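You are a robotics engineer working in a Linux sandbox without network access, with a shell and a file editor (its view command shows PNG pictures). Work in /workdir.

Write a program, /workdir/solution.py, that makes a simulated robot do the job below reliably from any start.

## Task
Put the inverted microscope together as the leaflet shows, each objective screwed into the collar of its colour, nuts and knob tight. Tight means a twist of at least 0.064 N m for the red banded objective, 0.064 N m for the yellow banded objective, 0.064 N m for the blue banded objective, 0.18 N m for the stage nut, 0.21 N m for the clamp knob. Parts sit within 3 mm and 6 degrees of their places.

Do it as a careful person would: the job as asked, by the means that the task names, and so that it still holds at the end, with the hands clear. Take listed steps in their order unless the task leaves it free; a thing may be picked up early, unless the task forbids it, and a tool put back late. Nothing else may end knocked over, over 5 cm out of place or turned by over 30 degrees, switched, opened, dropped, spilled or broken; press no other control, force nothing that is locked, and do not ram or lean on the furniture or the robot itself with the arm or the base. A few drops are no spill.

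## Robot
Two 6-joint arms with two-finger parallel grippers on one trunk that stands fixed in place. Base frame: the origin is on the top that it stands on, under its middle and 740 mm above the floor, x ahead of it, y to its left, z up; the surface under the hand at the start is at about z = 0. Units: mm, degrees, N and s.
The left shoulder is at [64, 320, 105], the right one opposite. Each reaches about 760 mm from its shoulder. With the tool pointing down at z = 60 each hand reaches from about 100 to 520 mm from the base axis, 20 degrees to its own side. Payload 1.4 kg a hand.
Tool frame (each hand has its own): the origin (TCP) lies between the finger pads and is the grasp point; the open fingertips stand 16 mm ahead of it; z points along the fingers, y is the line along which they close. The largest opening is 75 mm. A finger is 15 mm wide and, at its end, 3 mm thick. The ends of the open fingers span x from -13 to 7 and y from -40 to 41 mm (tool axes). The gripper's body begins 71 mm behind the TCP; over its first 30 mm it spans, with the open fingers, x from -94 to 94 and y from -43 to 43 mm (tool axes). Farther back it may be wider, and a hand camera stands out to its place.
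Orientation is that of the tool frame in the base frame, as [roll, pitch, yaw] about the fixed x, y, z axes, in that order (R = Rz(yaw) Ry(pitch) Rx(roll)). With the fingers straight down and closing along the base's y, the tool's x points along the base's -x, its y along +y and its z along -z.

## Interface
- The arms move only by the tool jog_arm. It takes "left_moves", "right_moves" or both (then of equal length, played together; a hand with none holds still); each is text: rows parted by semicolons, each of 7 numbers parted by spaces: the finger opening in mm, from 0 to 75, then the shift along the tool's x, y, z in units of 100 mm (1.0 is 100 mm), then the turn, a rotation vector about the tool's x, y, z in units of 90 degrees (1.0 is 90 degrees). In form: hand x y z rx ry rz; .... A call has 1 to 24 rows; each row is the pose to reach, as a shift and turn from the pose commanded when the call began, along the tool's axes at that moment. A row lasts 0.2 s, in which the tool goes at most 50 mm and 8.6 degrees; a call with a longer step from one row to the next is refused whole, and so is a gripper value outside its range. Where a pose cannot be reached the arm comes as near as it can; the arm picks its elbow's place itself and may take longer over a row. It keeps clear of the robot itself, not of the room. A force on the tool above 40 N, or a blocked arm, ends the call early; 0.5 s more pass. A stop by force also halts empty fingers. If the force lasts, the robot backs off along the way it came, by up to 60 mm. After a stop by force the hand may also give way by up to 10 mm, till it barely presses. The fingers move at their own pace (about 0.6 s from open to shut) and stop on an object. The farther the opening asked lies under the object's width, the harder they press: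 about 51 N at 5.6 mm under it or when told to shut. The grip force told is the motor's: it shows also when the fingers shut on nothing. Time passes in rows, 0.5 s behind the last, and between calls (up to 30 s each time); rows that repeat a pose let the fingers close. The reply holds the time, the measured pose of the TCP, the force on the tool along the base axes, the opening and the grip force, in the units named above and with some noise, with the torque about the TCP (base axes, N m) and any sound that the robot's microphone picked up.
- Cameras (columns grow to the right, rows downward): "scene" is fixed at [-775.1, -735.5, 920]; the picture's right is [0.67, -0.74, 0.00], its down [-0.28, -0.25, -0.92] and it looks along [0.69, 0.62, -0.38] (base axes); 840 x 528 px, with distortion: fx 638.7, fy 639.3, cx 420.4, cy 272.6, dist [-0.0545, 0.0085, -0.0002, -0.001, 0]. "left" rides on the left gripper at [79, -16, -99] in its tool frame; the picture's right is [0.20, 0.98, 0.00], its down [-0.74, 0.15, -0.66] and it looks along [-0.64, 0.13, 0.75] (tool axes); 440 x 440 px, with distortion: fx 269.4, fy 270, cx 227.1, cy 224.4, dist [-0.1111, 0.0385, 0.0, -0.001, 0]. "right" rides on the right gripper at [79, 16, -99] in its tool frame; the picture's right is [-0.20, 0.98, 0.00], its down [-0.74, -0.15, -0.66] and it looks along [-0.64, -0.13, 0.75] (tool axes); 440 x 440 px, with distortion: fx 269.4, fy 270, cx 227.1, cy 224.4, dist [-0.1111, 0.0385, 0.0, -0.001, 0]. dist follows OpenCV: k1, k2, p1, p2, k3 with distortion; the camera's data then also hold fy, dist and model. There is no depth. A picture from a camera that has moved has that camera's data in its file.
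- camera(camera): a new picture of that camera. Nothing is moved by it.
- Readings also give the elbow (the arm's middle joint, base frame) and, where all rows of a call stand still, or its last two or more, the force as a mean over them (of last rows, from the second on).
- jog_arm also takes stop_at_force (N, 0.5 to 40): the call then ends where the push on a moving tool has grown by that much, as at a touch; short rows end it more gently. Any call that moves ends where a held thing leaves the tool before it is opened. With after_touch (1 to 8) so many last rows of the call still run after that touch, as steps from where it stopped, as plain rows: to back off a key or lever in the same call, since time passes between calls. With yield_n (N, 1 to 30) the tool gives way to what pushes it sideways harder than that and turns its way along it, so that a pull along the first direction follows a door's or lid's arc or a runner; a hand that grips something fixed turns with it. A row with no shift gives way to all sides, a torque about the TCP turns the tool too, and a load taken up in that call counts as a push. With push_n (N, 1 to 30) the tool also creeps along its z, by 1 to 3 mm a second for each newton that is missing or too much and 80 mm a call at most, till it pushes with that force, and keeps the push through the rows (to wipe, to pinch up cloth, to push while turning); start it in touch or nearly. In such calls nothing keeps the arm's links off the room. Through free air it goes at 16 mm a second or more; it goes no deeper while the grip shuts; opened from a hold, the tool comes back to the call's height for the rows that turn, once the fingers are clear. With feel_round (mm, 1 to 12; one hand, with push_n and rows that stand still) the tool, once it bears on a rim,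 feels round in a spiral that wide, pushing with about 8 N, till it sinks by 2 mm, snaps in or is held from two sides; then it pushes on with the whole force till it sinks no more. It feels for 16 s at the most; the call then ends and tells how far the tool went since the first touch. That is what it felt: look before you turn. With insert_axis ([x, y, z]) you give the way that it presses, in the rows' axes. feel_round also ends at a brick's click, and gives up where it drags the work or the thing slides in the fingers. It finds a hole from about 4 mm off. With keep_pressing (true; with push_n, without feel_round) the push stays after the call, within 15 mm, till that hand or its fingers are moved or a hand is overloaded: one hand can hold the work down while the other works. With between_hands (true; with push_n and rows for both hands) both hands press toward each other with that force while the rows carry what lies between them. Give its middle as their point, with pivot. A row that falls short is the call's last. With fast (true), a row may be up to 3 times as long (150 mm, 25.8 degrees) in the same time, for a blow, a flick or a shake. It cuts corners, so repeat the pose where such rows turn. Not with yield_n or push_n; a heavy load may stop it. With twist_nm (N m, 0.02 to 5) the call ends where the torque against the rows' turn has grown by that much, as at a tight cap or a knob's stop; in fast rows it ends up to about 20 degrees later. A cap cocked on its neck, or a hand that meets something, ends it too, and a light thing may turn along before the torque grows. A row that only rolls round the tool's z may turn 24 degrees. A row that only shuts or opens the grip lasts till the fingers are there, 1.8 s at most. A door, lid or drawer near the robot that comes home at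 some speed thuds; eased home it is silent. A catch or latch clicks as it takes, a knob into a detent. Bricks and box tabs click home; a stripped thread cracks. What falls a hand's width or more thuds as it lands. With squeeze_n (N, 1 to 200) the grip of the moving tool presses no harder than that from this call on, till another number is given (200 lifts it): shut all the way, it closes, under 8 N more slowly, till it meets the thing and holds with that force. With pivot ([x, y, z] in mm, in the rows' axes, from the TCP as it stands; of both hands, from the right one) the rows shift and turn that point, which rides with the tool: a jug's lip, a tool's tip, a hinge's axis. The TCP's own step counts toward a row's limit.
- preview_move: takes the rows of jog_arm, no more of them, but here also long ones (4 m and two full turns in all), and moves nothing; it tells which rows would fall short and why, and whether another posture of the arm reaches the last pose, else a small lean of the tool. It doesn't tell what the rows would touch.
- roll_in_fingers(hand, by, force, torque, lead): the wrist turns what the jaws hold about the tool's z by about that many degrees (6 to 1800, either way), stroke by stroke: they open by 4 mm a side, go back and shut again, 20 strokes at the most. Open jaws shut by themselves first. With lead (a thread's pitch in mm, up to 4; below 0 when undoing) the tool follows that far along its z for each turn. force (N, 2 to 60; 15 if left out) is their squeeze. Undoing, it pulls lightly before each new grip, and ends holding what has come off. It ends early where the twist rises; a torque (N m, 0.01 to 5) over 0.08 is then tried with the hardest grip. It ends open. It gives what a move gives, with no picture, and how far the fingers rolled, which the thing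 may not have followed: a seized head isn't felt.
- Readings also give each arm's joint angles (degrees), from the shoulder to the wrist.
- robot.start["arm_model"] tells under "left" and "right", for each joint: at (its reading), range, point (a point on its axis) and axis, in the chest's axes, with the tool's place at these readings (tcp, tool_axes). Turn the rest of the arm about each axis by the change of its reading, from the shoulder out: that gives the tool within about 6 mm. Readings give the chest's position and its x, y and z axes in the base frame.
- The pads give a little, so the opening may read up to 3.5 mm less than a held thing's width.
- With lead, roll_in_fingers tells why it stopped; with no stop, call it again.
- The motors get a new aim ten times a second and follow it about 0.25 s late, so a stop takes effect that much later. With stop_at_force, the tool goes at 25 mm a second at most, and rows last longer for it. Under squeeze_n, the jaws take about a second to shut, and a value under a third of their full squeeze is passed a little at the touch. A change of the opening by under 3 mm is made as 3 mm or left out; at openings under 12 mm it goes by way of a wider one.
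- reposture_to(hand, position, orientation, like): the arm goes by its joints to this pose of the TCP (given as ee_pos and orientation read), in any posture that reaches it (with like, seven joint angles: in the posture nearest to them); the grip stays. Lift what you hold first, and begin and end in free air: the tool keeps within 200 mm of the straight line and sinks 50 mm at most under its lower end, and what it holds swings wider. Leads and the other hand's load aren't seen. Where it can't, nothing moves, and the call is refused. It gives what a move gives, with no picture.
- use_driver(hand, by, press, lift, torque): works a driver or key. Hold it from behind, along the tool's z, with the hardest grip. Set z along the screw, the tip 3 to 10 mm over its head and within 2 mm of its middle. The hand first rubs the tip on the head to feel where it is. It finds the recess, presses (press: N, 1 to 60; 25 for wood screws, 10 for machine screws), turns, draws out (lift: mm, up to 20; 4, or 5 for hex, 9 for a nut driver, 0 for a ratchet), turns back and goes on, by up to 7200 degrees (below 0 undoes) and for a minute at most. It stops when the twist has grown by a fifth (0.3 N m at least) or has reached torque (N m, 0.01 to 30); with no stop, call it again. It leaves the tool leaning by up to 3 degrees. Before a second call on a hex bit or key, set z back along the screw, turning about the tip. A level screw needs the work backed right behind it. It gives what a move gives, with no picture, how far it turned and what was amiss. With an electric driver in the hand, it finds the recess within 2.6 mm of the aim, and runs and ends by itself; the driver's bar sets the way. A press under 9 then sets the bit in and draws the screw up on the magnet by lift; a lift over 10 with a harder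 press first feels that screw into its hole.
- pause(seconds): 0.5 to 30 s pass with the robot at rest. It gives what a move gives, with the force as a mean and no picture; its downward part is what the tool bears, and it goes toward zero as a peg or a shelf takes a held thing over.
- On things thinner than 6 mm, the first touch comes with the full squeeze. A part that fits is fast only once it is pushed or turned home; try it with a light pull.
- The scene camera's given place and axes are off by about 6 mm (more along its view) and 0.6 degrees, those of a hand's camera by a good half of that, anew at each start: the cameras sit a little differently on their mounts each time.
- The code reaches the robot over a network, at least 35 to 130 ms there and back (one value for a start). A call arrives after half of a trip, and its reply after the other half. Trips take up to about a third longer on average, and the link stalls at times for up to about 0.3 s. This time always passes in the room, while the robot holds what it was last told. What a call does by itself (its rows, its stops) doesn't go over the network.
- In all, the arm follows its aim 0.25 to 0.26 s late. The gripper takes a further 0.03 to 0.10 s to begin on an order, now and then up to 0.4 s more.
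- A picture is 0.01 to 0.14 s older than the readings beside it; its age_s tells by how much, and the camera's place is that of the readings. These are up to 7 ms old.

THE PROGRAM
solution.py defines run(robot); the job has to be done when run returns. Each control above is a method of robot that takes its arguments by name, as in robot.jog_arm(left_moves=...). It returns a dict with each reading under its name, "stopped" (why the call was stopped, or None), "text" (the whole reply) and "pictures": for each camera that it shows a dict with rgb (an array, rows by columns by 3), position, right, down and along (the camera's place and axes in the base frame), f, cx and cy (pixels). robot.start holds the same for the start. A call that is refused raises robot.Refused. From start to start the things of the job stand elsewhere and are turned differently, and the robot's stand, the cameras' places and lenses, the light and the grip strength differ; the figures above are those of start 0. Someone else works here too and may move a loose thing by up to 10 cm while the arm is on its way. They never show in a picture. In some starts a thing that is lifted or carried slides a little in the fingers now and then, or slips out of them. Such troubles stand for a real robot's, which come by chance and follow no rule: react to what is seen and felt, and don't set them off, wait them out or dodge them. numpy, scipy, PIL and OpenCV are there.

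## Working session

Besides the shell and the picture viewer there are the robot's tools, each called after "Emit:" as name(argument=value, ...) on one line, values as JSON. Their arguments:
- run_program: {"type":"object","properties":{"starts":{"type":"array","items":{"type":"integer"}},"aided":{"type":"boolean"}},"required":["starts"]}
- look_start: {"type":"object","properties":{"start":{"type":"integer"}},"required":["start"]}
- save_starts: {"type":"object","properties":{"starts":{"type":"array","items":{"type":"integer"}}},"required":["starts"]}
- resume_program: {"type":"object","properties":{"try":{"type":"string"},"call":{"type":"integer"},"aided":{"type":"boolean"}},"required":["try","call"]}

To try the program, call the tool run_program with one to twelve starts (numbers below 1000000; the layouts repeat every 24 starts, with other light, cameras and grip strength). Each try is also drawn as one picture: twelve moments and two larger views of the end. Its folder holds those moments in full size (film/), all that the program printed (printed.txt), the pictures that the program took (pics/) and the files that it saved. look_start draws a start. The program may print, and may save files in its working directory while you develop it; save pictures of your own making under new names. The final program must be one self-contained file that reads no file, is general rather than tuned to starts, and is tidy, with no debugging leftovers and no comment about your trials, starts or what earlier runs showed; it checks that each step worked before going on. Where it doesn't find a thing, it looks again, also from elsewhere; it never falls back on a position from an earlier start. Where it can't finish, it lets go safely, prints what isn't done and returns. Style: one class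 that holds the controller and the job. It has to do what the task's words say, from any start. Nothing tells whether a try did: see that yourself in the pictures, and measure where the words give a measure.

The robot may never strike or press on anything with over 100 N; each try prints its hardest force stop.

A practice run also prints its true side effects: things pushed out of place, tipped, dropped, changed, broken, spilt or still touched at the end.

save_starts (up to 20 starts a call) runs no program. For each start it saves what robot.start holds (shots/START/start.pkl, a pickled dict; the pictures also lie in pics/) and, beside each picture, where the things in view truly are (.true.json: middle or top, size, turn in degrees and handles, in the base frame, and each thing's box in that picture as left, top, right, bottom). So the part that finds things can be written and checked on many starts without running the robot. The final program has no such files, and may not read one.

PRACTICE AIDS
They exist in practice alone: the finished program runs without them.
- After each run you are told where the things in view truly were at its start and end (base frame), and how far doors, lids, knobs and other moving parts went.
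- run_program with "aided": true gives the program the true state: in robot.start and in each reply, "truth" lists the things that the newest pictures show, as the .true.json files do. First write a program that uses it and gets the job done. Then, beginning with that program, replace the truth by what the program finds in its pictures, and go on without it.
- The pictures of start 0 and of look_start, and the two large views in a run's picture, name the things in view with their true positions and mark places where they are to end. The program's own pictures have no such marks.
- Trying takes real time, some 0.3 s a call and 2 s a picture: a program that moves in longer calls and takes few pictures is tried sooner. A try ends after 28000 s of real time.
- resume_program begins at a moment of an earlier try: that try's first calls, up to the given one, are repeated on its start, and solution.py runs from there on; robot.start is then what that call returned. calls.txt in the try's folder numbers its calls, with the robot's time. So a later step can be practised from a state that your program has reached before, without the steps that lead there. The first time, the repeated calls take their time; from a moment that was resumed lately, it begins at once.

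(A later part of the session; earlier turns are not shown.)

View /workdir/v/a.png

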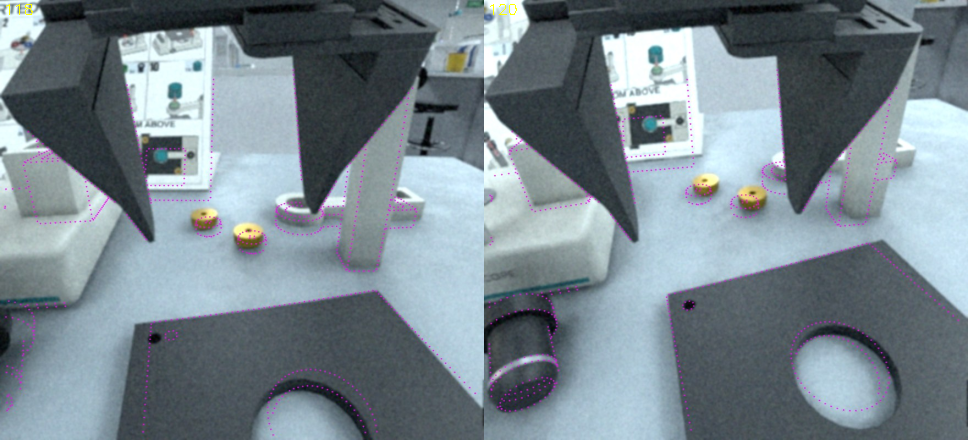

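```bash
cd /workdir; ls; wc -l src/*.py; cat src/a_head.py
```

```text
dev
pics
runs
shots
solution.py
src
src_026
src_032
start0
v
   569 src/a_head.py
   534 src/b_see.py
   253 src/c_move.py
   419 src/d_job.py
  1775 total
"""Puts the inverted microscope together as its leaflet shows.

The hand cameras are matched against models of the stand, the parts and the
fingers. One Kalman filter turns those matches into the poses of all things and
into the errors of both arms, so every picture also improves the calibration.
Lengths are in mm and angles in degrees; poses are 4 x 4 matrices.
"""
from types import SimpleNamespace as Record

import cv2
import numpy as np
from scipy.sparse.csgraph import shortest_path
from scipy.spatial import cKDTree
from scipy.spatial.transform import Rotation

X, Y, Z = np.eye(3)


# ---------------------------------------------------------------- poses

def pose(place=(0, 0, 0), turn=(0, 0, 0)):
    """Pose from a position and a rotation vector; both may be stacks."""
    place, turn = np.broadcast_arrays(np.asarray(place, float), np.asarray(turn, float))
    out = np.zeros(place.shape[:-1] + (4, 4))
    out[..., :3, :3] = Rotation.from_rotvec(np.radians(turn).reshape(-1, 3)).as_matrix().reshape(place.shape + (3,))
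    out[..., :3, 3] = place
    out[..., 3, 3] = 1
    return out


def spin(axis, angle):
    return pose(turn=np.multiply.outer(angle, axis))


def shift(axis, length):
    return pose(np.multiply.outer(length, axis))


def twist(six):
    return pose(six[..., :3], six[..., 3:])


def untwist(frame):
    turn = Rotation.from_matrix(frame[..., :3, :3].reshape(-1, 3, 3)).as_rotvec(degrees=True)
    return np.concatenate([frame[..., :3, 3], turn.reshape(frame.shape[:-2] + (3,))], -1)


def inverse(frame):
    return np.linalg.inv(frame)


def carry(frame, points):
    """Points given in a frame, expressed in the frame's parent."""
    return np.asarray(points, float) @ np.swapaxes(frame[..., :3, :3], -1, -2) + frame[..., None, :3, 3]


def norm(vectors):
    return np.linalg.norm(vectors, axis=-1)


def unit(vectors):
    return vectors / np.maximum(norm(vectors), 1e-9)[..., None]


def screws(frame):
    """World motions (velocity at the origin, turn) for 1 mm or 1 degree along each axis of a frame."""
    axes = frame[:3, :3]
    return np.block([[axes, np.cross(frame[:3, 3], np.radians(axes).T).T], [0 * axes, np.radians(axes)]])


def grid(*ranges):
    return np.stack(np.meshgrid(*ranges, indexing='ij'), -1).reshape(-1, len(ranges))


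# ---------------------------------------------------------------- models

# Colour of each material against the table's: log red/green, log blue/green and
# log brightness, then the spread of the hue and of the brightness.
COLOURS = np.array([
    [0., 0., -.05, .05, .35],
    [.02, -.01, -.05, .07, .55],
    [.06, -.08, 0., .045, .5],
    [.02, 0., -1.25, .12, .45],
    [.9, -.06, -.7, .4, .6],
    [.22, -1.1, -.1, .45, .6],
    [-.45, .5, -.5, .27, .6],
    [.27, -.85, -.2, .35, .85],
    [-.65, -.48, -.7, .3, .7],
    [-.9, .02, -.55, .3, .5],
    [.48, .05, -.2, .22, .6],
    [.04, -.05, .35, .05, .4]])
TABLE, STEEL, CREAM, BLACK, RED, YELLOW, BLUE, BRASS, GREEN, TEAL, PINK, PAPER = range(len(COLOURS))
SOFT = 'no sharp edge'


def lathe(*profile, frame=np.eye(4), solid=True):
    """A turned body. The profile runs up its outside and down its inside: (radius, height, material onward)."""
    origin, (across, along, axis) = frame[:3, 3], frame[:3, :3].T
    cones = [[*origin, *axis, *a[:2], *b[:2], a[2]] for a, b in zip(profile, profile[1:])]
    arcs = [[*origin + axis * z, *across * r, *along * r] for r, z, *rest in profile if r and SOFT not in rest]
    radii, heights = np.array([point[:2] for point in profile]).T
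    middle = frame @ shift(Z, (heights.max() + heights.min()) / 2)
    return dict(cones=cones, arcs=arcs, solids=[[*inverse(middle)[:3].flat, radii.max(), 0, np.ptp(heights) / 2]] * solid)


def corners(x0, x1, y, z):
    return np.array([(x0, -y, z), (x1, -y, z), (x1, y, z), (x0, y, z)], float)


def band(first, second, material, edges=''):
    """Four faces between two rings of corners, with edges on the first ring (a), the second (b) or between (c)."""
    a, b = np.roll(first, -1, 0), np.roll(second, -1, 0)
    ends = dict(a=np.c_[first, a], b=np.c_[second, b], c=np.c_[first, second])
    return dict(quads=np.c_[first, a, b, second, [material] * 4], lines=[line for key in edges for line in ends[key]])


def block(x0, x1, y, z0, z1, material, edges='abc', hole=None, solid=True):
    """A box, with an upright rectangular hole (half length, half width) if one is given."""
    top, x = corners(x0, x1, y, z1), (x0 + x1) / 2
    dx, dy = hole or (0, 0)
    mouth = corners(x - dx, x + dx, dy, z1)
    pieces = [band(corners(x0, x1, y, z0), top, material, edges), band(top, mouth, material, 'b' * bool(hole))]
    if hole:
        pieces.append(band(mouth, corners(x - dx, x + dx, dy, z0), material))
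    box = [*pose((-x, 0, -(z0 + z1) / 2))[:3].flat, (x1 - x0) / 2, y, (z1 - z0) / 2]
    return merged(*pieces, dict(solids=[box] * solid))


def merged(*pieces):
    widths = dict(cones=11, quads=13, arcs=9, lines=6, solids=15)
    return {key: np.array([row for piece in pieces for row in piece.get(key, ())], float).reshape(-1, width)
            for key, width in widths.items()}


def model(*pieces):
    """Faces (cones, quads), edges (arcs, lines), solids to keep clear of, and a ball round it all."""
    body = Record(**merged(*pieces))
    ends = np.r_[body.cones[:, [0, 1, 2, 3, 4, 5, 6, 7]], body.cones[:, [0, 1, 2, 3, 4, 5, 8, 9]]]
    points = np.r_[ends[:, :3] + ends[:, 3:6] * ends[:, 7:], body.quads[:, :12].reshape(-1, 3)]
    reach = np.r_[ends[:, 6], np.zeros(4 * len(body.quads))]
    body.centre = (points.min(0) + points.max(0)) / 2
    body.radius = (norm(points - body.centre) + reach).max()
    return body


def moved(body, frame):
    """A model after a rigid move."""
    def turned(rows, offset=0):
        return (rows.reshape(-1, 3) @ frame[:3, :3].T + offset).reshape(rows.shape)

    cones, quads, arcs, solids, origin = body.cones, body.quads, body.arcs, body.solids, frame[:3, 3]
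    return model(dict(cones=np.c_[turned(cones[:, :3], origin), turned(cones[:, 3:6]), cones[:, 6:]],
                      quads=np.c_[turned(quads[:, :12], origin), quads[:, 12:]],
                      arcs=np.c_[turned(arcs[:, :3], origin), turned(arcs[:, 3:])], lines=turned(body.lines, origin),
                      solids=np.c_[(solids[:, :12].reshape(-1, 3, 4) @ inverse(frame)).reshape(-1, 12), solids[:, 12:]]))


def edge_points(body, eye, density):
    """Points, tangents and curve numbers of a model's edges and outlines, about `density` to a radian of view."""
    walls = body.cones[body.cones[:, 9] > body.cones[:, 7]]
    origin, axis, (r0, z0, r1, z1) = walls[:, :3], walls[:, 3:6], walls[:, 6:10].T[..., None]
    height = ((eye - origin) * axis).sum(1, keepdims=True)
    toward = eye - origin - axis * height
    cos = np.clip((r0 + (r1 - r0) * (height - z0) / (z1 - z0)) / (norm(toward)[:, None] + 1e-6), -1, 1)
    lines = [body.lines]
    for side in (1, -1):
        out = unit(toward) * cos + side * np.cross(axis, unit(toward)) * np.sqrt(1 - cos ** 2)
        lines.append(np.c_[origin + axis * z0 + out * r0, origin + axis * z1 + out * r1][abs(cos[:, 0]) < .99])
    lines = np.vstack(lines)
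    curves = np.r_[body.arcs, np.c_[lines[:, :3], lines[:, 3:] - lines[:, :3], 0 * lines[:, :3]]]
    is_arc = np.arange(len(curves)) < len(body.arcs)
    length = norm(curves[:, 3:6]) * np.where(is_arc, 2 * np.pi, 1)
    counts = np.clip(np.round(length * density / norm(curves[:, :3] - eye)), 0, 70).astype(int)
    curve = np.repeat(np.arange(len(curves)), counts)
    t = ((np.arange(len(curve)) - (np.cumsum(counts) - counts)[curve] + .5) / counts[curve])[:, None]
    start, u, v = np.split(curves[curve], 3, axis=1)
    cos, sin, is_arc = np.cos(2 * np.pi * t), np.sin(2 * np.pi * t), is_arc[curve, None]
    return start + np.where(is_arc, u * cos + v * sin, u * t), unit(np.where(is_arc, v * cos - u * sin, u)), curve


def hits(body, eye, rays):
    """Distance to the first face of a model along each ray, and that face's material."""
    with np.errstate(all='ignore'):
        axis, offset, (r0, z0, r1, z1) = body.cones[:, 3:6], eye - body.cones[:, :3], body.cones[:, 6:10].T
        height, climb = (offset * axis).sum(1), rays @ axis.T
        ee, ed, dd = (offset ** 2).sum(1) - height ** 2, rays @ offset.T - climb * height, 1 - climb ** 2
        slope = (r1 - r0) / (z1 - z0)
        radius = r0 + slope * (height - z0)
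        a, b = dd - (slope * climb) ** 2, ed - radius * slope * climb
        root = np.sqrt(b * b - a * (ee - radius ** 2) - .05 * abs(a))
        flat = (z0 - height) / climb
        r = np.sqrt(ee + 2 * flat * ed + flat ** 2 * dd)
        cones = np.where((z0 == z1) & ((r - r0) * (r - r1) <= 0) & (flat > 0), flat, np.inf)
        for t in ((-b - root) / a, (root - b) / a):
            z = height + t * climb
            cones = np.where(((z - z0) * (z - z1) <= 0) & (t > 0) & (t < cones), t, cones)
        quad = body.quads[:, :12].reshape(-1, 4, 3) - eye
        normal = np.cross(quad[:, 2] - quad[:, 0], quad[:, 3] - quad[:, 1])
        t = (quad[:, 0] * normal).sum(1) / (rays @ normal.T)
        side = [rays @ np.cross(quad[:, i - 1], quad[:, i]).T for i in range(4)]
        within = (np.minimum.reduce(side) >= -1e-6) | (np.maximum.reduce(side) <= 1e-6)
        depths = np.c_[cones, np.where(within & (t > 0), t, np.inf)]
    return depths.min(1), np.r_[body.cones[:, 10], body.quads[:, 12]].astype(int)[depths.argmin(1)]


TUBES = [pose((-138.9, y, 121.5), -25 * Y) for y in (32, -32)]
STUDS = [(-67.5, 62), (67.5, -62)]
LAMP_RING = shift(X, -112.5)
COLLARS = {RED: spin(Z, 180) @ shift(X, 28), YELLOW: spin(Z, 60) @ shift(X, 28), BLUE: spin(Z, -60) @ shift(X, 28)}


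def stand_model():
    """The stand, seen from the middle of its four posts; x points from the eyepiece tubes to the pillar's socket."""
    pieces = [block(-155.1, 140.7, 75, 0, 44, CREAM, ''), block(-149.1, 134.7, 69, 44, 50, CREAM, ''),
              lathe((19.85, 50, STEEL, SOFT), (19.85, 52.2, STEEL), (0, 52.2), frame=shift(X, 28)),
              block(22, 34, 4, 52, 62.3, STEEL), block(90.8, 134.4, 25.8, 50, 99.8, CREAM, hole=(13.15, 16.16)),
              block(-150, -97, 59.6, 50, 77, CREAM, ''), block(-106, -97, 59.6, 77, 106, CREAM, ''),
              band(corners(-150, -97, 59.6, 77), corners(-98, -97, 59.6, 107), CREAM)]
    for side, x, tube in zip((1, -1), (-149.1, 134.7), TUBES):
        rounding = dict(solid=False)
        pieces += [
            lathe((6, -147, CREAM, SOFT), (6, 132, SOFT), frame=pose((0, 69 * side, 44), 90 * Y), **rounding),
            lathe((6, -67, CREAM, SOFT), (6, 67, SOFT), frame=pose((x, 0, 44), 90 * X), **rounding),
            lathe((14.86, -31.7, BLACK), (14.86, 0, BLACK), (11.7, 0, BLACK), (11.7, -25, BLACK, SOFT), (0, -25), frame=tube),
            lathe((18.9, 75, BLACK), (18.9, 87.2, BLACK), (0, 87.2), frame=pose((-67.6, 0, 28), -90 * side * X)),
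            dict(lines=[(-140, 75.2 * side, z, 125, 75.2 * side, z) for z in (8, 10.9)])]
    pieces += [lathe((6.95, 50, STEEL), (6.95, 110, STEEL), (0, 110), frame=pose((x, y, 0)))
               for x in (67.5, -67.5) for y in (62, -62)]
    pieces += [lathe((3, 110, STEEL, SOFT), (3, 131.3, STEEL, SOFT), (0, 132), frame=pose((x, y, 0))) for x, y in STUDS]
    return model(*pieces)


def finger_model(side):
    """One finger in the tool's axes, with its pad at y = 0."""
    def ring(z, far, thick):
        return np.array([(6.6, 0, z), (6.6, side * thick, z), (far, side * thick, z), (far, side * (8 - z) / 18, z)])

    rings = [ring(15.5, -3.5, 2.3), ring(-12.5, -28.7, 7.1), ring(-56, -68.3, 25.3), ring(-64, -75, 25.3)]
    lines = np.array([(6.6, 2.92, 12, 6.6, 6.68, -9), (6.9, 8.37, -16, 6.6, 23.71, -52),
                      (-10.05, -.29, 8, -58.22, 2.77, -45)])
    return model(*[band(a, b, BLACK) for a, b in zip(rings, rings[1:])], dict(lines=lines * ([1, side, 1] * 2)))


def objective_model(height, colour):
    return model(lathe((8.2, 0, BRASS), (8.2, 5, STEEL, SOFT), (11.3, 5, STEEL), (11.2, height - 14, colour),
                       (11.2, height - 8, STEEL), (11.2, height - 7.2, STEEL, SOFT), (4.9, height, STEEL),
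                       (2.7, height, BLACK), (0, height)))


def nut_model(radius, height, material):
    ribs = radius + .38
    return model(lathe((radius - 6, 0, material), (radius - 6, 4, material, SOFT), (radius, 4, material),
                       (ribs, 4.8, material, SOFT), (ribs, height - .8, material, SOFT), (radius, height, material),
                       (3, height, BLACK), (0, height)))


def leaflet_model():
    """The board on its easel, with the dark patch of its last drawing. It leans back along x."""
    board = shift(Z, 4.4) @ spin(Y, -60)
    sheet, patch = carry(board, corners(0, 302, 210.3, 0)), carry(board @ shift(Y, -146.5), corners(20, 72.2, 27.3, .9))
    return model(dict(quads=[[*sheet.flat, PAPER], [*patch.flat, BLACK]],
                      lines=np.r_[np.c_[sheet, np.roll(sheet, 1, 0)], np.c_[patch, np.roll(patch, 1, 0)]],
                      solids=[[*inverse(board @ pose((151, 0, -20)))[:3].flat, 158, 218, 25],
                              [*pose((-110, 0, -20))[:3].flat, 90, 210, 20]]))


FINGERS = [finger_model(1), finger_model(-1)]
PALM = model(block(-94, 8, 70, -110, -62, BLACK, ''), band(corners(-94, 8, 70, -62), corners(-94, 8, 0, -62), BLACK))
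MODELS = {
    'stand': stand_model(),
    'leaflet': leaflet_model(),
    'nosepiece': model(
        lathe((42.75, 0, STEEL), (42.75, 6.1, STEEL), (0, 6.1)),
        lathe((10.6, 6.1, BLACK), (10.6, 25, BLACK), (0, 25)),
        *[lathe((14.2, 6.1, colour), (14.2, 12.75, colour), (9.24, 12.75, colour), (9.24, 6.1), frame=frame)
          for colour, frame in COLLARS.items()]),
    'red objective': objective_model(33, RED),
    'yellow objective': objective_model(39, YELLOW),
    'blue objective': objective_model(45, BLUE),
    'stage plate': model(
        band(corners(-80, 80, 75, 0), corners(-80, 80, 75, 10), BLACK, 'abc'),
        band(corners(-80, 80, 75, 10), corners(-30, 30, 30, 10), BLACK),
        lathe((45, 10, BLACK, SOFT), (24.3, 10, BLACK), (22, 7, BLACK, SOFT), (22, 0), solid=False),
        *[lathe((3.6, 10, BLACK), (3.6, 0, SOFT), frame=pose((x, y, 0)), solid=False) for x, y in STUDS],
        dict(solids=block(-80, 80, 75, 0, 10, BLACK)['solids'])),
    'stage nut': nut_model(13, 14, BRASS),
    'dish ring': model(lathe((21.6, 0, STEEL), (21.6, 7, STEEL, SOFT), (29, 7, STEEL), (29, 17, STEEL), (18.8, 17, STEEL),
                             (18, 12, STEEL, SOFT), (13.85, 12, STEEL), (13.85, 0))),
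    'culture dish': model(lathe((17.6, 1.2, PINK), (17.6, 6.1, PINK), (0, 6.1)),
                          dict(solids=lathe((17.5, 0, PINK), (17.5, 13))['solids'])),
    'lamp pillar': model(block(-13, 13, 16, 0, 146, CREAM), block(-8.15, 8.15, 11.05, 146, 165.3, STEEL),
< truncated lines 308-317 >
...               (15.5, 13.4, GREEN), (12.8, 13.9, GREEN), (0, 13.9))),
    'lamp housing': model(lathe((24.75, 0, TEAL), (24.75, 43.8, TEAL), (18.9, 50, TEAL), (0, 50))),
    'eyepiece': model(lathe((11.3, 0, STEEL), (11.3, 22, BLACK, SOFT), (14.9, 22, BLACK), (14.9, 32.2, STEEL),
                            (14.9, 34.6, BLACK), (14.9, 44, BLACK), (12.4, 44, BLACK, SOFT), (12.4, 53, BLACK, SOFT),
                            (11.6, 54, BLACK), (7.9, 54, STEEL), (0, 54))),
    'eyecup': model(lathe((16.4, 0, BLACK), (16.4, 12, BLACK, SOFT), (19, 14.4, BLACK), (19, 20, BLACK),
                          (15.5, 20, BLACK, SOFT), (14.3, 18.2, BLACK), (13, 12, BLACK, SOFT), (13, .7))),
}


# ---------------------------------------------------------------- the arms

# Each joint's place in the frame before it, and its axis: heading, shoulder,
# elbow, wrist pitch, wrist side, roll.
JOINTS = [((0, 0, 0), Z), ((20, 0, 105), Y), ((0, 0, 264), Y), ((-60, 0, 245), Y), ((0, 0, 74), -X), ((0, 0, 0), Z)]
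TOOL = pose((44, 0, 165.9))
LIMITS = np.array([(-140, 140), (-86, 116), (5, 172), (-86, 86), (-85, 85), (-115, 115)])
MIDDLE = np.array([0, 20, 90, 60, 0, 0])

# An arm's errors, as slices of its share of the filter's state: a small shift
# and turn ahead of each joint and of the tool, each joint's gain, bend and
# sag, the camera's mount, each joint's play, and the drift that none of these explain.
LINKS = slice(0, 42)
GAIN, BEND, SAG, MOUNT, PLAY, DRIFT = (slice(first, first + 6) for first in range(42, 78, 6))
ARM_SPREAD = np.r_[
    [0] * 6, (.5, .5, .5, .15, 2, .15), (.5, .5, .5, .15, 2, .15), (.5, .5, .5, .15, 2, .15),
    (.5, .5, .5, 2, .15, .15), (.5, .5, .5, .15, .15, 2), (.5, .5, .5, .15, .15, .15),
    [1.] * 6, [.3] * 6, (0, .3, .3, .3, 0, 0), (3, 3, 4, .25, .25, .25),
    (.14, .04, .04, .06, .1, .1), (.33, .33, .33, .1, .1, .1)]
# All places are reckoned from the left arm's foot, so the right one's takes up the errors of both.
FOOT_SPREAD = {'left': (0, 0, 3, 1, 1, 0), 'right': (22, 4, 3, 1, 1, 3)}


def chain(base, joints, errors=np.zeros(len(ARM_SPREAD))):
    """Frames of the six joints and of the tool. Joints or errors may be stacks."""
    offset = (joints - MIDDLE) / 100
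    lean = np.sin(np.radians(np.cumsum(joints * [0, 1, 1, 1, 0, 0], -1)))
    load = np.cumsum(lean[..., ::-1] * [0, 0, .3, .5, .5, 0], -1)[..., ::-1]
    joints = joints + errors[..., GAIN] * offset + errors[..., BEND] * offset ** 2 + errors[..., SAG] * load + errors[..., PLAY]
    slips = twist(errors[..., LINKS].reshape(errors.shape[:-1] + (7, 6)))
    frames = [base]
    for i, (place, axis) in enumerate(JOINTS):
        frames.append(frames[-1] @ pose(place) @ slips[..., i, :, :] @ spin(axis, joints[..., i]))
    return frames[1:] + [frames[-1] @ TOOL @ slips[..., 6, :, :] @ twist(errors[..., DRIFT])]


def solve(base, tool):
    """Joint angles for tool poses, and how many degrees they have to spare (below zero: out of reach)."""
    wrist = inverse(base) @ tool @ inverse(TOOL)
    place = wrist[..., :3, 3]
    heading = np.degrees(np.arctan2(place[..., 1], place[..., 0]))
    axes = spin(Z, -heading) @ wrist
    pitch = np.arctan2(axes[..., 0, 2], axes[..., 2, 2]) % (2 * np.pi)
    side = np.degrees(np.arcsin(np.clip(axes[..., 1, 2], -1, 1)))
    roll = np.degrees(np.arctan2(-axes[..., 0, 1] * np.cos(pitch) + axes[..., 2, 1] * np.sin(pitch),
                                 axes[..., 0, 0] * np.cos(pitch) - axes[..., 2, 0] * np.sin(pitch)))
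    out, up = axes[..., 0, 3] - 20 - 74 * np.sin(pitch), axes[..., 2, 3] - 105 - 74 * np.cos(pitch)
    upper, fore = 264, np.hypot(60, 245)
    bend = np.arccos(np.clip((out ** 2 + up ** 2 - upper ** 2 - fore ** 2) / (2 * upper * fore), -1, 1))
    shoulder = np.degrees(np.arctan2(out, up) - np.arctan2(fore * np.sin(bend), upper + fore * np.cos(bend)))
    elbow = np.degrees(bend + np.arctan2(60, 245))
    joints = np.stack([heading, shoulder, elbow, np.degrees(pitch) - shoulder - elbow, side, roll], -1)
    spare = np.minimum(joints - LIMITS[:, 0], LIMITS[:, 1] - joints).min(-1)
    return joints, np.minimum(spare, np.degrees(bend) - 15)


def finger_balls():
    """Balls (x, y, z, radius) that fill the finger on the +y side, with its pad at y = 0."""
    balls = []
    for z in (14.3, 11, 7, 2.5, -3, -9, -16, -25, -36, -52):
        radius = np.interp(-z, (-15.5, 12.5, 56), (2.3, 7.1, 25.3)) / 2
        far = -3.5 + .9 * (z - 15.5) + radius
        balls += [(x, radius, z, radius) for x in np.linspace(6.6 - radius, far, 2 + int((6.6 - far) / (3.5 + 1.5 * radius)))]
    return np.array(balls)


FINGER_BALLS = finger_balls()
PALM_BALLS = np.array([(x, y, -84, 21) for x in (-74, -44, -12) for y in (-26, 0, 26)]
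                      + [(-90, y, -62, 7) for y in (-30, -10, 10, 30)]
                      + [(-44, 0, -120, 38), (-44, 0, -160, 38), (10, 0, -112, 22), (44, 0, -112, 22), (76, 0, -108, 20)])
# Balls of the links: the joint whose frame carries each, its place there and its radius.
LINK_BALLS = np.array([(0, 0, 0, 25, 50), (0, 0, 0, 65, 45)] + [(1, 0, 0, z, 42) for z in range(0, 265, 44)]
                      + [(2, -60, 0, z, 40) for z in range(20, 246, 45)] + [(3, 0, 0, 37, 40), (3, 0, 0, 74, 40)], float)
TRUNK = np.array([(0, 0, z, 55) for z in range(0, 500, 40)], float)
FOOT_PLATE = np.array([(0, 70, 0, 45), (0, -70, 0, 45)], float)


def hand_balls(gap, camera):
    finger = FINGER_BALLS + [0, gap / 2, 0, 0]
    return np.r_[finger, finger * [1, -1, 1, 1], PALM_BALLS, [[*camera[:3, 3], 20]]]


def cover(body, frame):
    """Small balls along the edges of a model at a pose."""
    points = edge_points(body, np.array([300., 200, 300]), 60)[0]
    return np.pad(carry(frame, points[::len(points) // 60 + 1]), ((0, 0), (0, 1)), constant_values=1)


def link_balls(frames):
    return np.concatenate([carry(frames[joint], LINK_BALLS[LINK_BALLS[:, 0] == joint, 1:4]) for joint in range(4)], -2)


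def between(points, radii, balls):
    """Least room between stacks of balls and other balls."""
    squares = ((points ** 2).sum(-1)[..., None] + (balls[..., None, :, :3] ** 2).sum(-1)
               - 2 * points @ np.swapaxes(balls[..., :3], -1, -2))
    return (np.sqrt(abs(squares)) - radii[:, None] - balls[..., None, :, 3]).min((-1, -2))


# ---------------------------------------------------------------- pictures

def project(view, points):
    """Pixels of points given in the camera's frame."""
    depth = np.maximum(points[..., 2], 1)
    x, y = points[..., 0] / depth, points[..., 1] / depth
    r = np.minimum(x * x + y * y, 2.5)
    k1, k2, p1, p2 = view.distortion[:4].tolist()
    (fx, _, cx), (_, fy, cy) = view.lens[:2].tolist()
    scale = 1 + (k1 + k2 * r) * r + 2 * (p1 * y + p2 * x)
    return np.stack([(x * scale + p2 * r) * fx + cx, (y * scale + p1 * r) * fy + cy], -1)


def rays_of(view, pixels):
    flat = cv2.undistortPoints(np.asarray(pixels, float).reshape(-1, 1, 2), view.lens, view.distortion)[:, 0]
    return unit(np.c_[flat, np.ones(len(flat))])


def in_picture(view, pixels):
    return ((pixels > 4) & (pixels < np.array(view.image.shape[1::-1]) - 5)).all(-1)


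def sample(image, pixels):
    pixels = pixels.astype(np.float32)
    return cv2.remap(image, pixels[..., 0], pixels[..., 1], cv2.INTER_CUBIC, borderMode=cv2.BORDER_REPLICATE)


def cast(scene, rays):
    """Depth, material and owner of what each ray from the camera meets. The scene lists (model, pose in the camera)."""
    depth, material, owner = np.full(len(rays), np.inf), np.full(len(rays), TABLE), np.full(len(rays), -1)
    for index, (body, frame) in enumerate(scene):
        centre = carry(frame, [body.centre])[0]
        spare = centre @ centre - body.radius ** 2
        near = np.flatnonzero(rays @ centre > (np.sqrt(spare) if spare > 0 else -np.inf))
        if len(near):
            distance, found = hits(body, inverse(frame)[:3, 3], rays[near] @ frame[:3, :3])
            first = distance < depth[near]
            depth[near[first]], material[near[first]], owner[near[first]] = distance[first], found[first], index
    return depth, material, owner


def subset(record, keep):
    return Record(**{key: value[keep] for key, value in vars(record).items()})


def thinned(edges, count):
    return subset(edges, slice(None, None, len(edges.curve) // count + 1))


def slack_for(body):
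    """Pixels by which a coarse search for a model may miss its edges."""
    return 2 if body.radius < 80 else 4 if body.radius < 150 else 5


def trace(view, scene, subjects, spacing=4., aside=2., framed=True):
    """The edge points of some of a scene's things that the camera should see, with the materials on both sides."""
    focal, parts = view.lens[0, 0], []
    for index in subjects:
        body, frame = scene[index]
        local, tangent, curve = edge_points(body, inverse(frame)[:3, 3], focal / spacing)
        parts.append((local, carry(frame, local), tangent @ frame[:3, :3].T, curve + 1000 * index))
    local, point, tangent, curve = map(np.concatenate, zip(*parts))
    pixel, distance = project(view, point), norm(point)
    along = project(view, point + .1 * tangent) - pixel
    edges = Record(local=local, point=point, pixel=pixel, normal=unit(along)[:, ::-1] * [1, -1], curve=curve, owner=curve // 1000)
    edges = subset(edges, (point[:, 2] > 20) & (norm(along) * distance > .025 * focal) & (in_picture(view, pixel) | (not framed)))
    edges = subset(edges, cast(scene, unit(edges.point))[0] > norm(edges.point) - .8)
    step = np.c_[edges.normal, 0 * edges.curve] * edges.point[:, 2:] * aside / focal
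    depth, material, owner = (x.reshape(2, -1).T for x in cast(scene, unit(np.r_[edges.point - step, edges.point + step])))
    edges.sides = material
    covered = (owner != edges.owner[:, None]) & (depth < norm(edges.point)[:, None] - 5)
    return subset(edges, ~covered.any(1))


def colour_steps(edges):
    """The change of log colour to expect across each edge."""
    red, blue, light = COLOURS[:, :3].T
    colours = np.c_[red, 0 * red, blue] + (light - (red + blue) / 3)[:, None]
    return colours[edges.sides[:, 1]] - colours[edges.sides[:, 0]]


def elbow_room(edges):
    """Pixels from each edge point to the next parallel edge that could be taken for it, backward and forward."""
    a, b = cKDTree(edges.pixel).query_pairs(9, output_type='ndarray').T
    a, b = np.r_[a, b], np.r_[b, a]
    strong, apart, normal = norm(colour_steps(edges)) > .5, edges.pixel[b] - edges.pixel[a], edges.normal[a]
    across = (apart * normal).sum(1)
    rival = ((edges.curve[a] != edges.curve[b]) & (abs((normal * edges.normal[b]).sum(1)) > .9)
             & (norm(apart) ** 2 - across ** 2 < 6) & ~strong[a])
    room = np.full((len(strong), 2), 99.)
    np.minimum.at(room, (a[rival], (across[rival] > 0).astype(int)), abs(across[rival]))
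    return room


def measure(view, edges, pixel, reach, room=None):
    """Offset along the normal to the likeliest edge in the picture, and a weight from 0 (none) to 1 (clear)."""
    steps = np.arange(-reach - 1, reach + 1.01, .5)
    line = pixel[:, None] + edges.normal[:, None] * steps[:, None]
    profile = sum(sample(view.image, line + edges.normal[:, None, ::-1] * [k, -k]) for k in (-1.2, 0, 1.2)) / 3
    slope, expected = profile[:, 2:] - profile[:, :-2], colour_steps(edges)
    signed = (slope * unit(expected)[:, None]).sum(2)
    strength = np.where(norm(expected)[:, None] > .5, np.maximum(signed, 0), norm(slope)) / np.sqrt(3) / view.grain
    before, here, after, steps = strength[:, :-2], strength[:, 1:-1], strength[:, 2:], steps[2:-2]
    peak = (here >= before) & (here > after) & (here > 1) & in_picture(view, line[:, 2:-2])
    if room is not None:
        peak &= (steps > -room[:, :1] / 2) & (steps < room[:, 1:] / 2)
    merit = peak * np.sqrt(np.minimum(here, 12)) * np.exp(-.5 * (steps / (.6 * reach)) ** 2)
    best = np.arange(len(pixel)), merit.argmax(1)
    fine = .25 * (before - after)[best] / np.minimum((before + after - 2 * here)[best], -1e-6)
    return np.where(merit[best] > 0, steps[best[1]] + fine, reach), np.minimum(here[best] / 5, 1) * (merit[best] > 0)


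def hues(image):
    """Log red/green, log blue/green and log brightness of each pixel."""
    logs = np.log(cv2.GaussianBlur(image, (0, 0), .7) + 8)
    return np.dstack([logs[..., 0] - logs[..., 1], logs[..., 2] - logs[..., 1], np.log(np.exp(logs).mean(2))])


def likeness(view, slack):
    """Maps of how well each pixel, or one within `slack`, shows each material and each of eight edge directions.

    With a wide slack, edges count less in clutter.
    """
    if slack not in view.maps:
        tone = hues(view.image) - view.table
        maps = [1 / (1 + (((tone[..., :2] - colour[:2]) ** 2).sum(2) / colour[3] ** 2
                          + ((tone[..., 2] - colour[2]) / colour[4]) ** 2) ** 2 / 6) for colour in COLOURS.astype(np.float32)]
        smooth = cv2.GaussianBlur(view.image, (0, 0), .6)
        across, down = (cv2.Sobel(smooth, cv2.CV_32F, *order, scale=1 / 8) for order in ((1, 0), (0, 1)))
        pixels = np.dstack(np.meshgrid(*map(np.arange, view.image.shape[1::-1])))
        for angle in np.arange(8) * np.pi / 8:
            cos, sin = float(np.cos(angle)), float(np.sin(angle))
            steep = norm(across * cos + down * sin)
            crest = np.all([steep >= sample(steep, pixels + [k * cos, k * sin]) for k in (1, -1)], 0)
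            clear = (steep - 1.3 * norm(down * cos - across * sin)) / view.grain
            maps.append(crest * np.clip(clear / 1.5 - .2, 0, 1))
        disc = cv2.getStructuringElement(cv2.MORPH_ELLIPSE, (2 * slack + 1,) * 2)
        near = np.array([cv2.dilate(m, disc) for m in maps[len(COLOURS):]])
        maps[len(COLOURS):] = near * (1 - .5 * (slack > 3) * np.roll(near, 4, 0))
        view.maps[slack] = np.array([cv2.GaussianBlur(m, (0, 0), .5 * slack) for m in maps], np.float32)
    return view.maps[slack]


def rate(view, edges, frames, slack):
    """How well traced edges agree with the picture at each of many poses in the camera, from 0 to 1."""
    maps = likeness(view, slack)
    pixel = project(view, carry(frames, edges.local).astype(np.float32))
    shown = in_picture(view, pixel)

    def read(layer, where):
        u, v = np.clip(where + .5, 0, np.array(maps.shape[:0:-1]) - 1).astype(int).transpose(2, 0, 1)
        return maps[layer, v, u], view.open[v, u]

    direction = np.round(np.arctan2(edges.normal[:, 1], edges.normal[:, 0]) * 8 / np.pi).astype(int) % 8
    edge, free = read(direction + len(COLOURS), pixel)
    colour = [read(edges.sides[:, i], pixel + k * (slack + 1) * edges.normal)[0] for i, k in enumerate((-1, 1))]
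    weight = np.where(edges.sides[:, 0] == edges.sides[:, 1], .4, 1)
    seen = weight * shown * free
    agreement = (.15 + .85 * edge) * (.1 + .9 * colour[0]) ** .5 * (.1 + .9 * colour[1]) ** .5
    return (agreement * seen).sum(1) / (.75 * seen.sum(1) + .25 * weight.sum() + 2)
```

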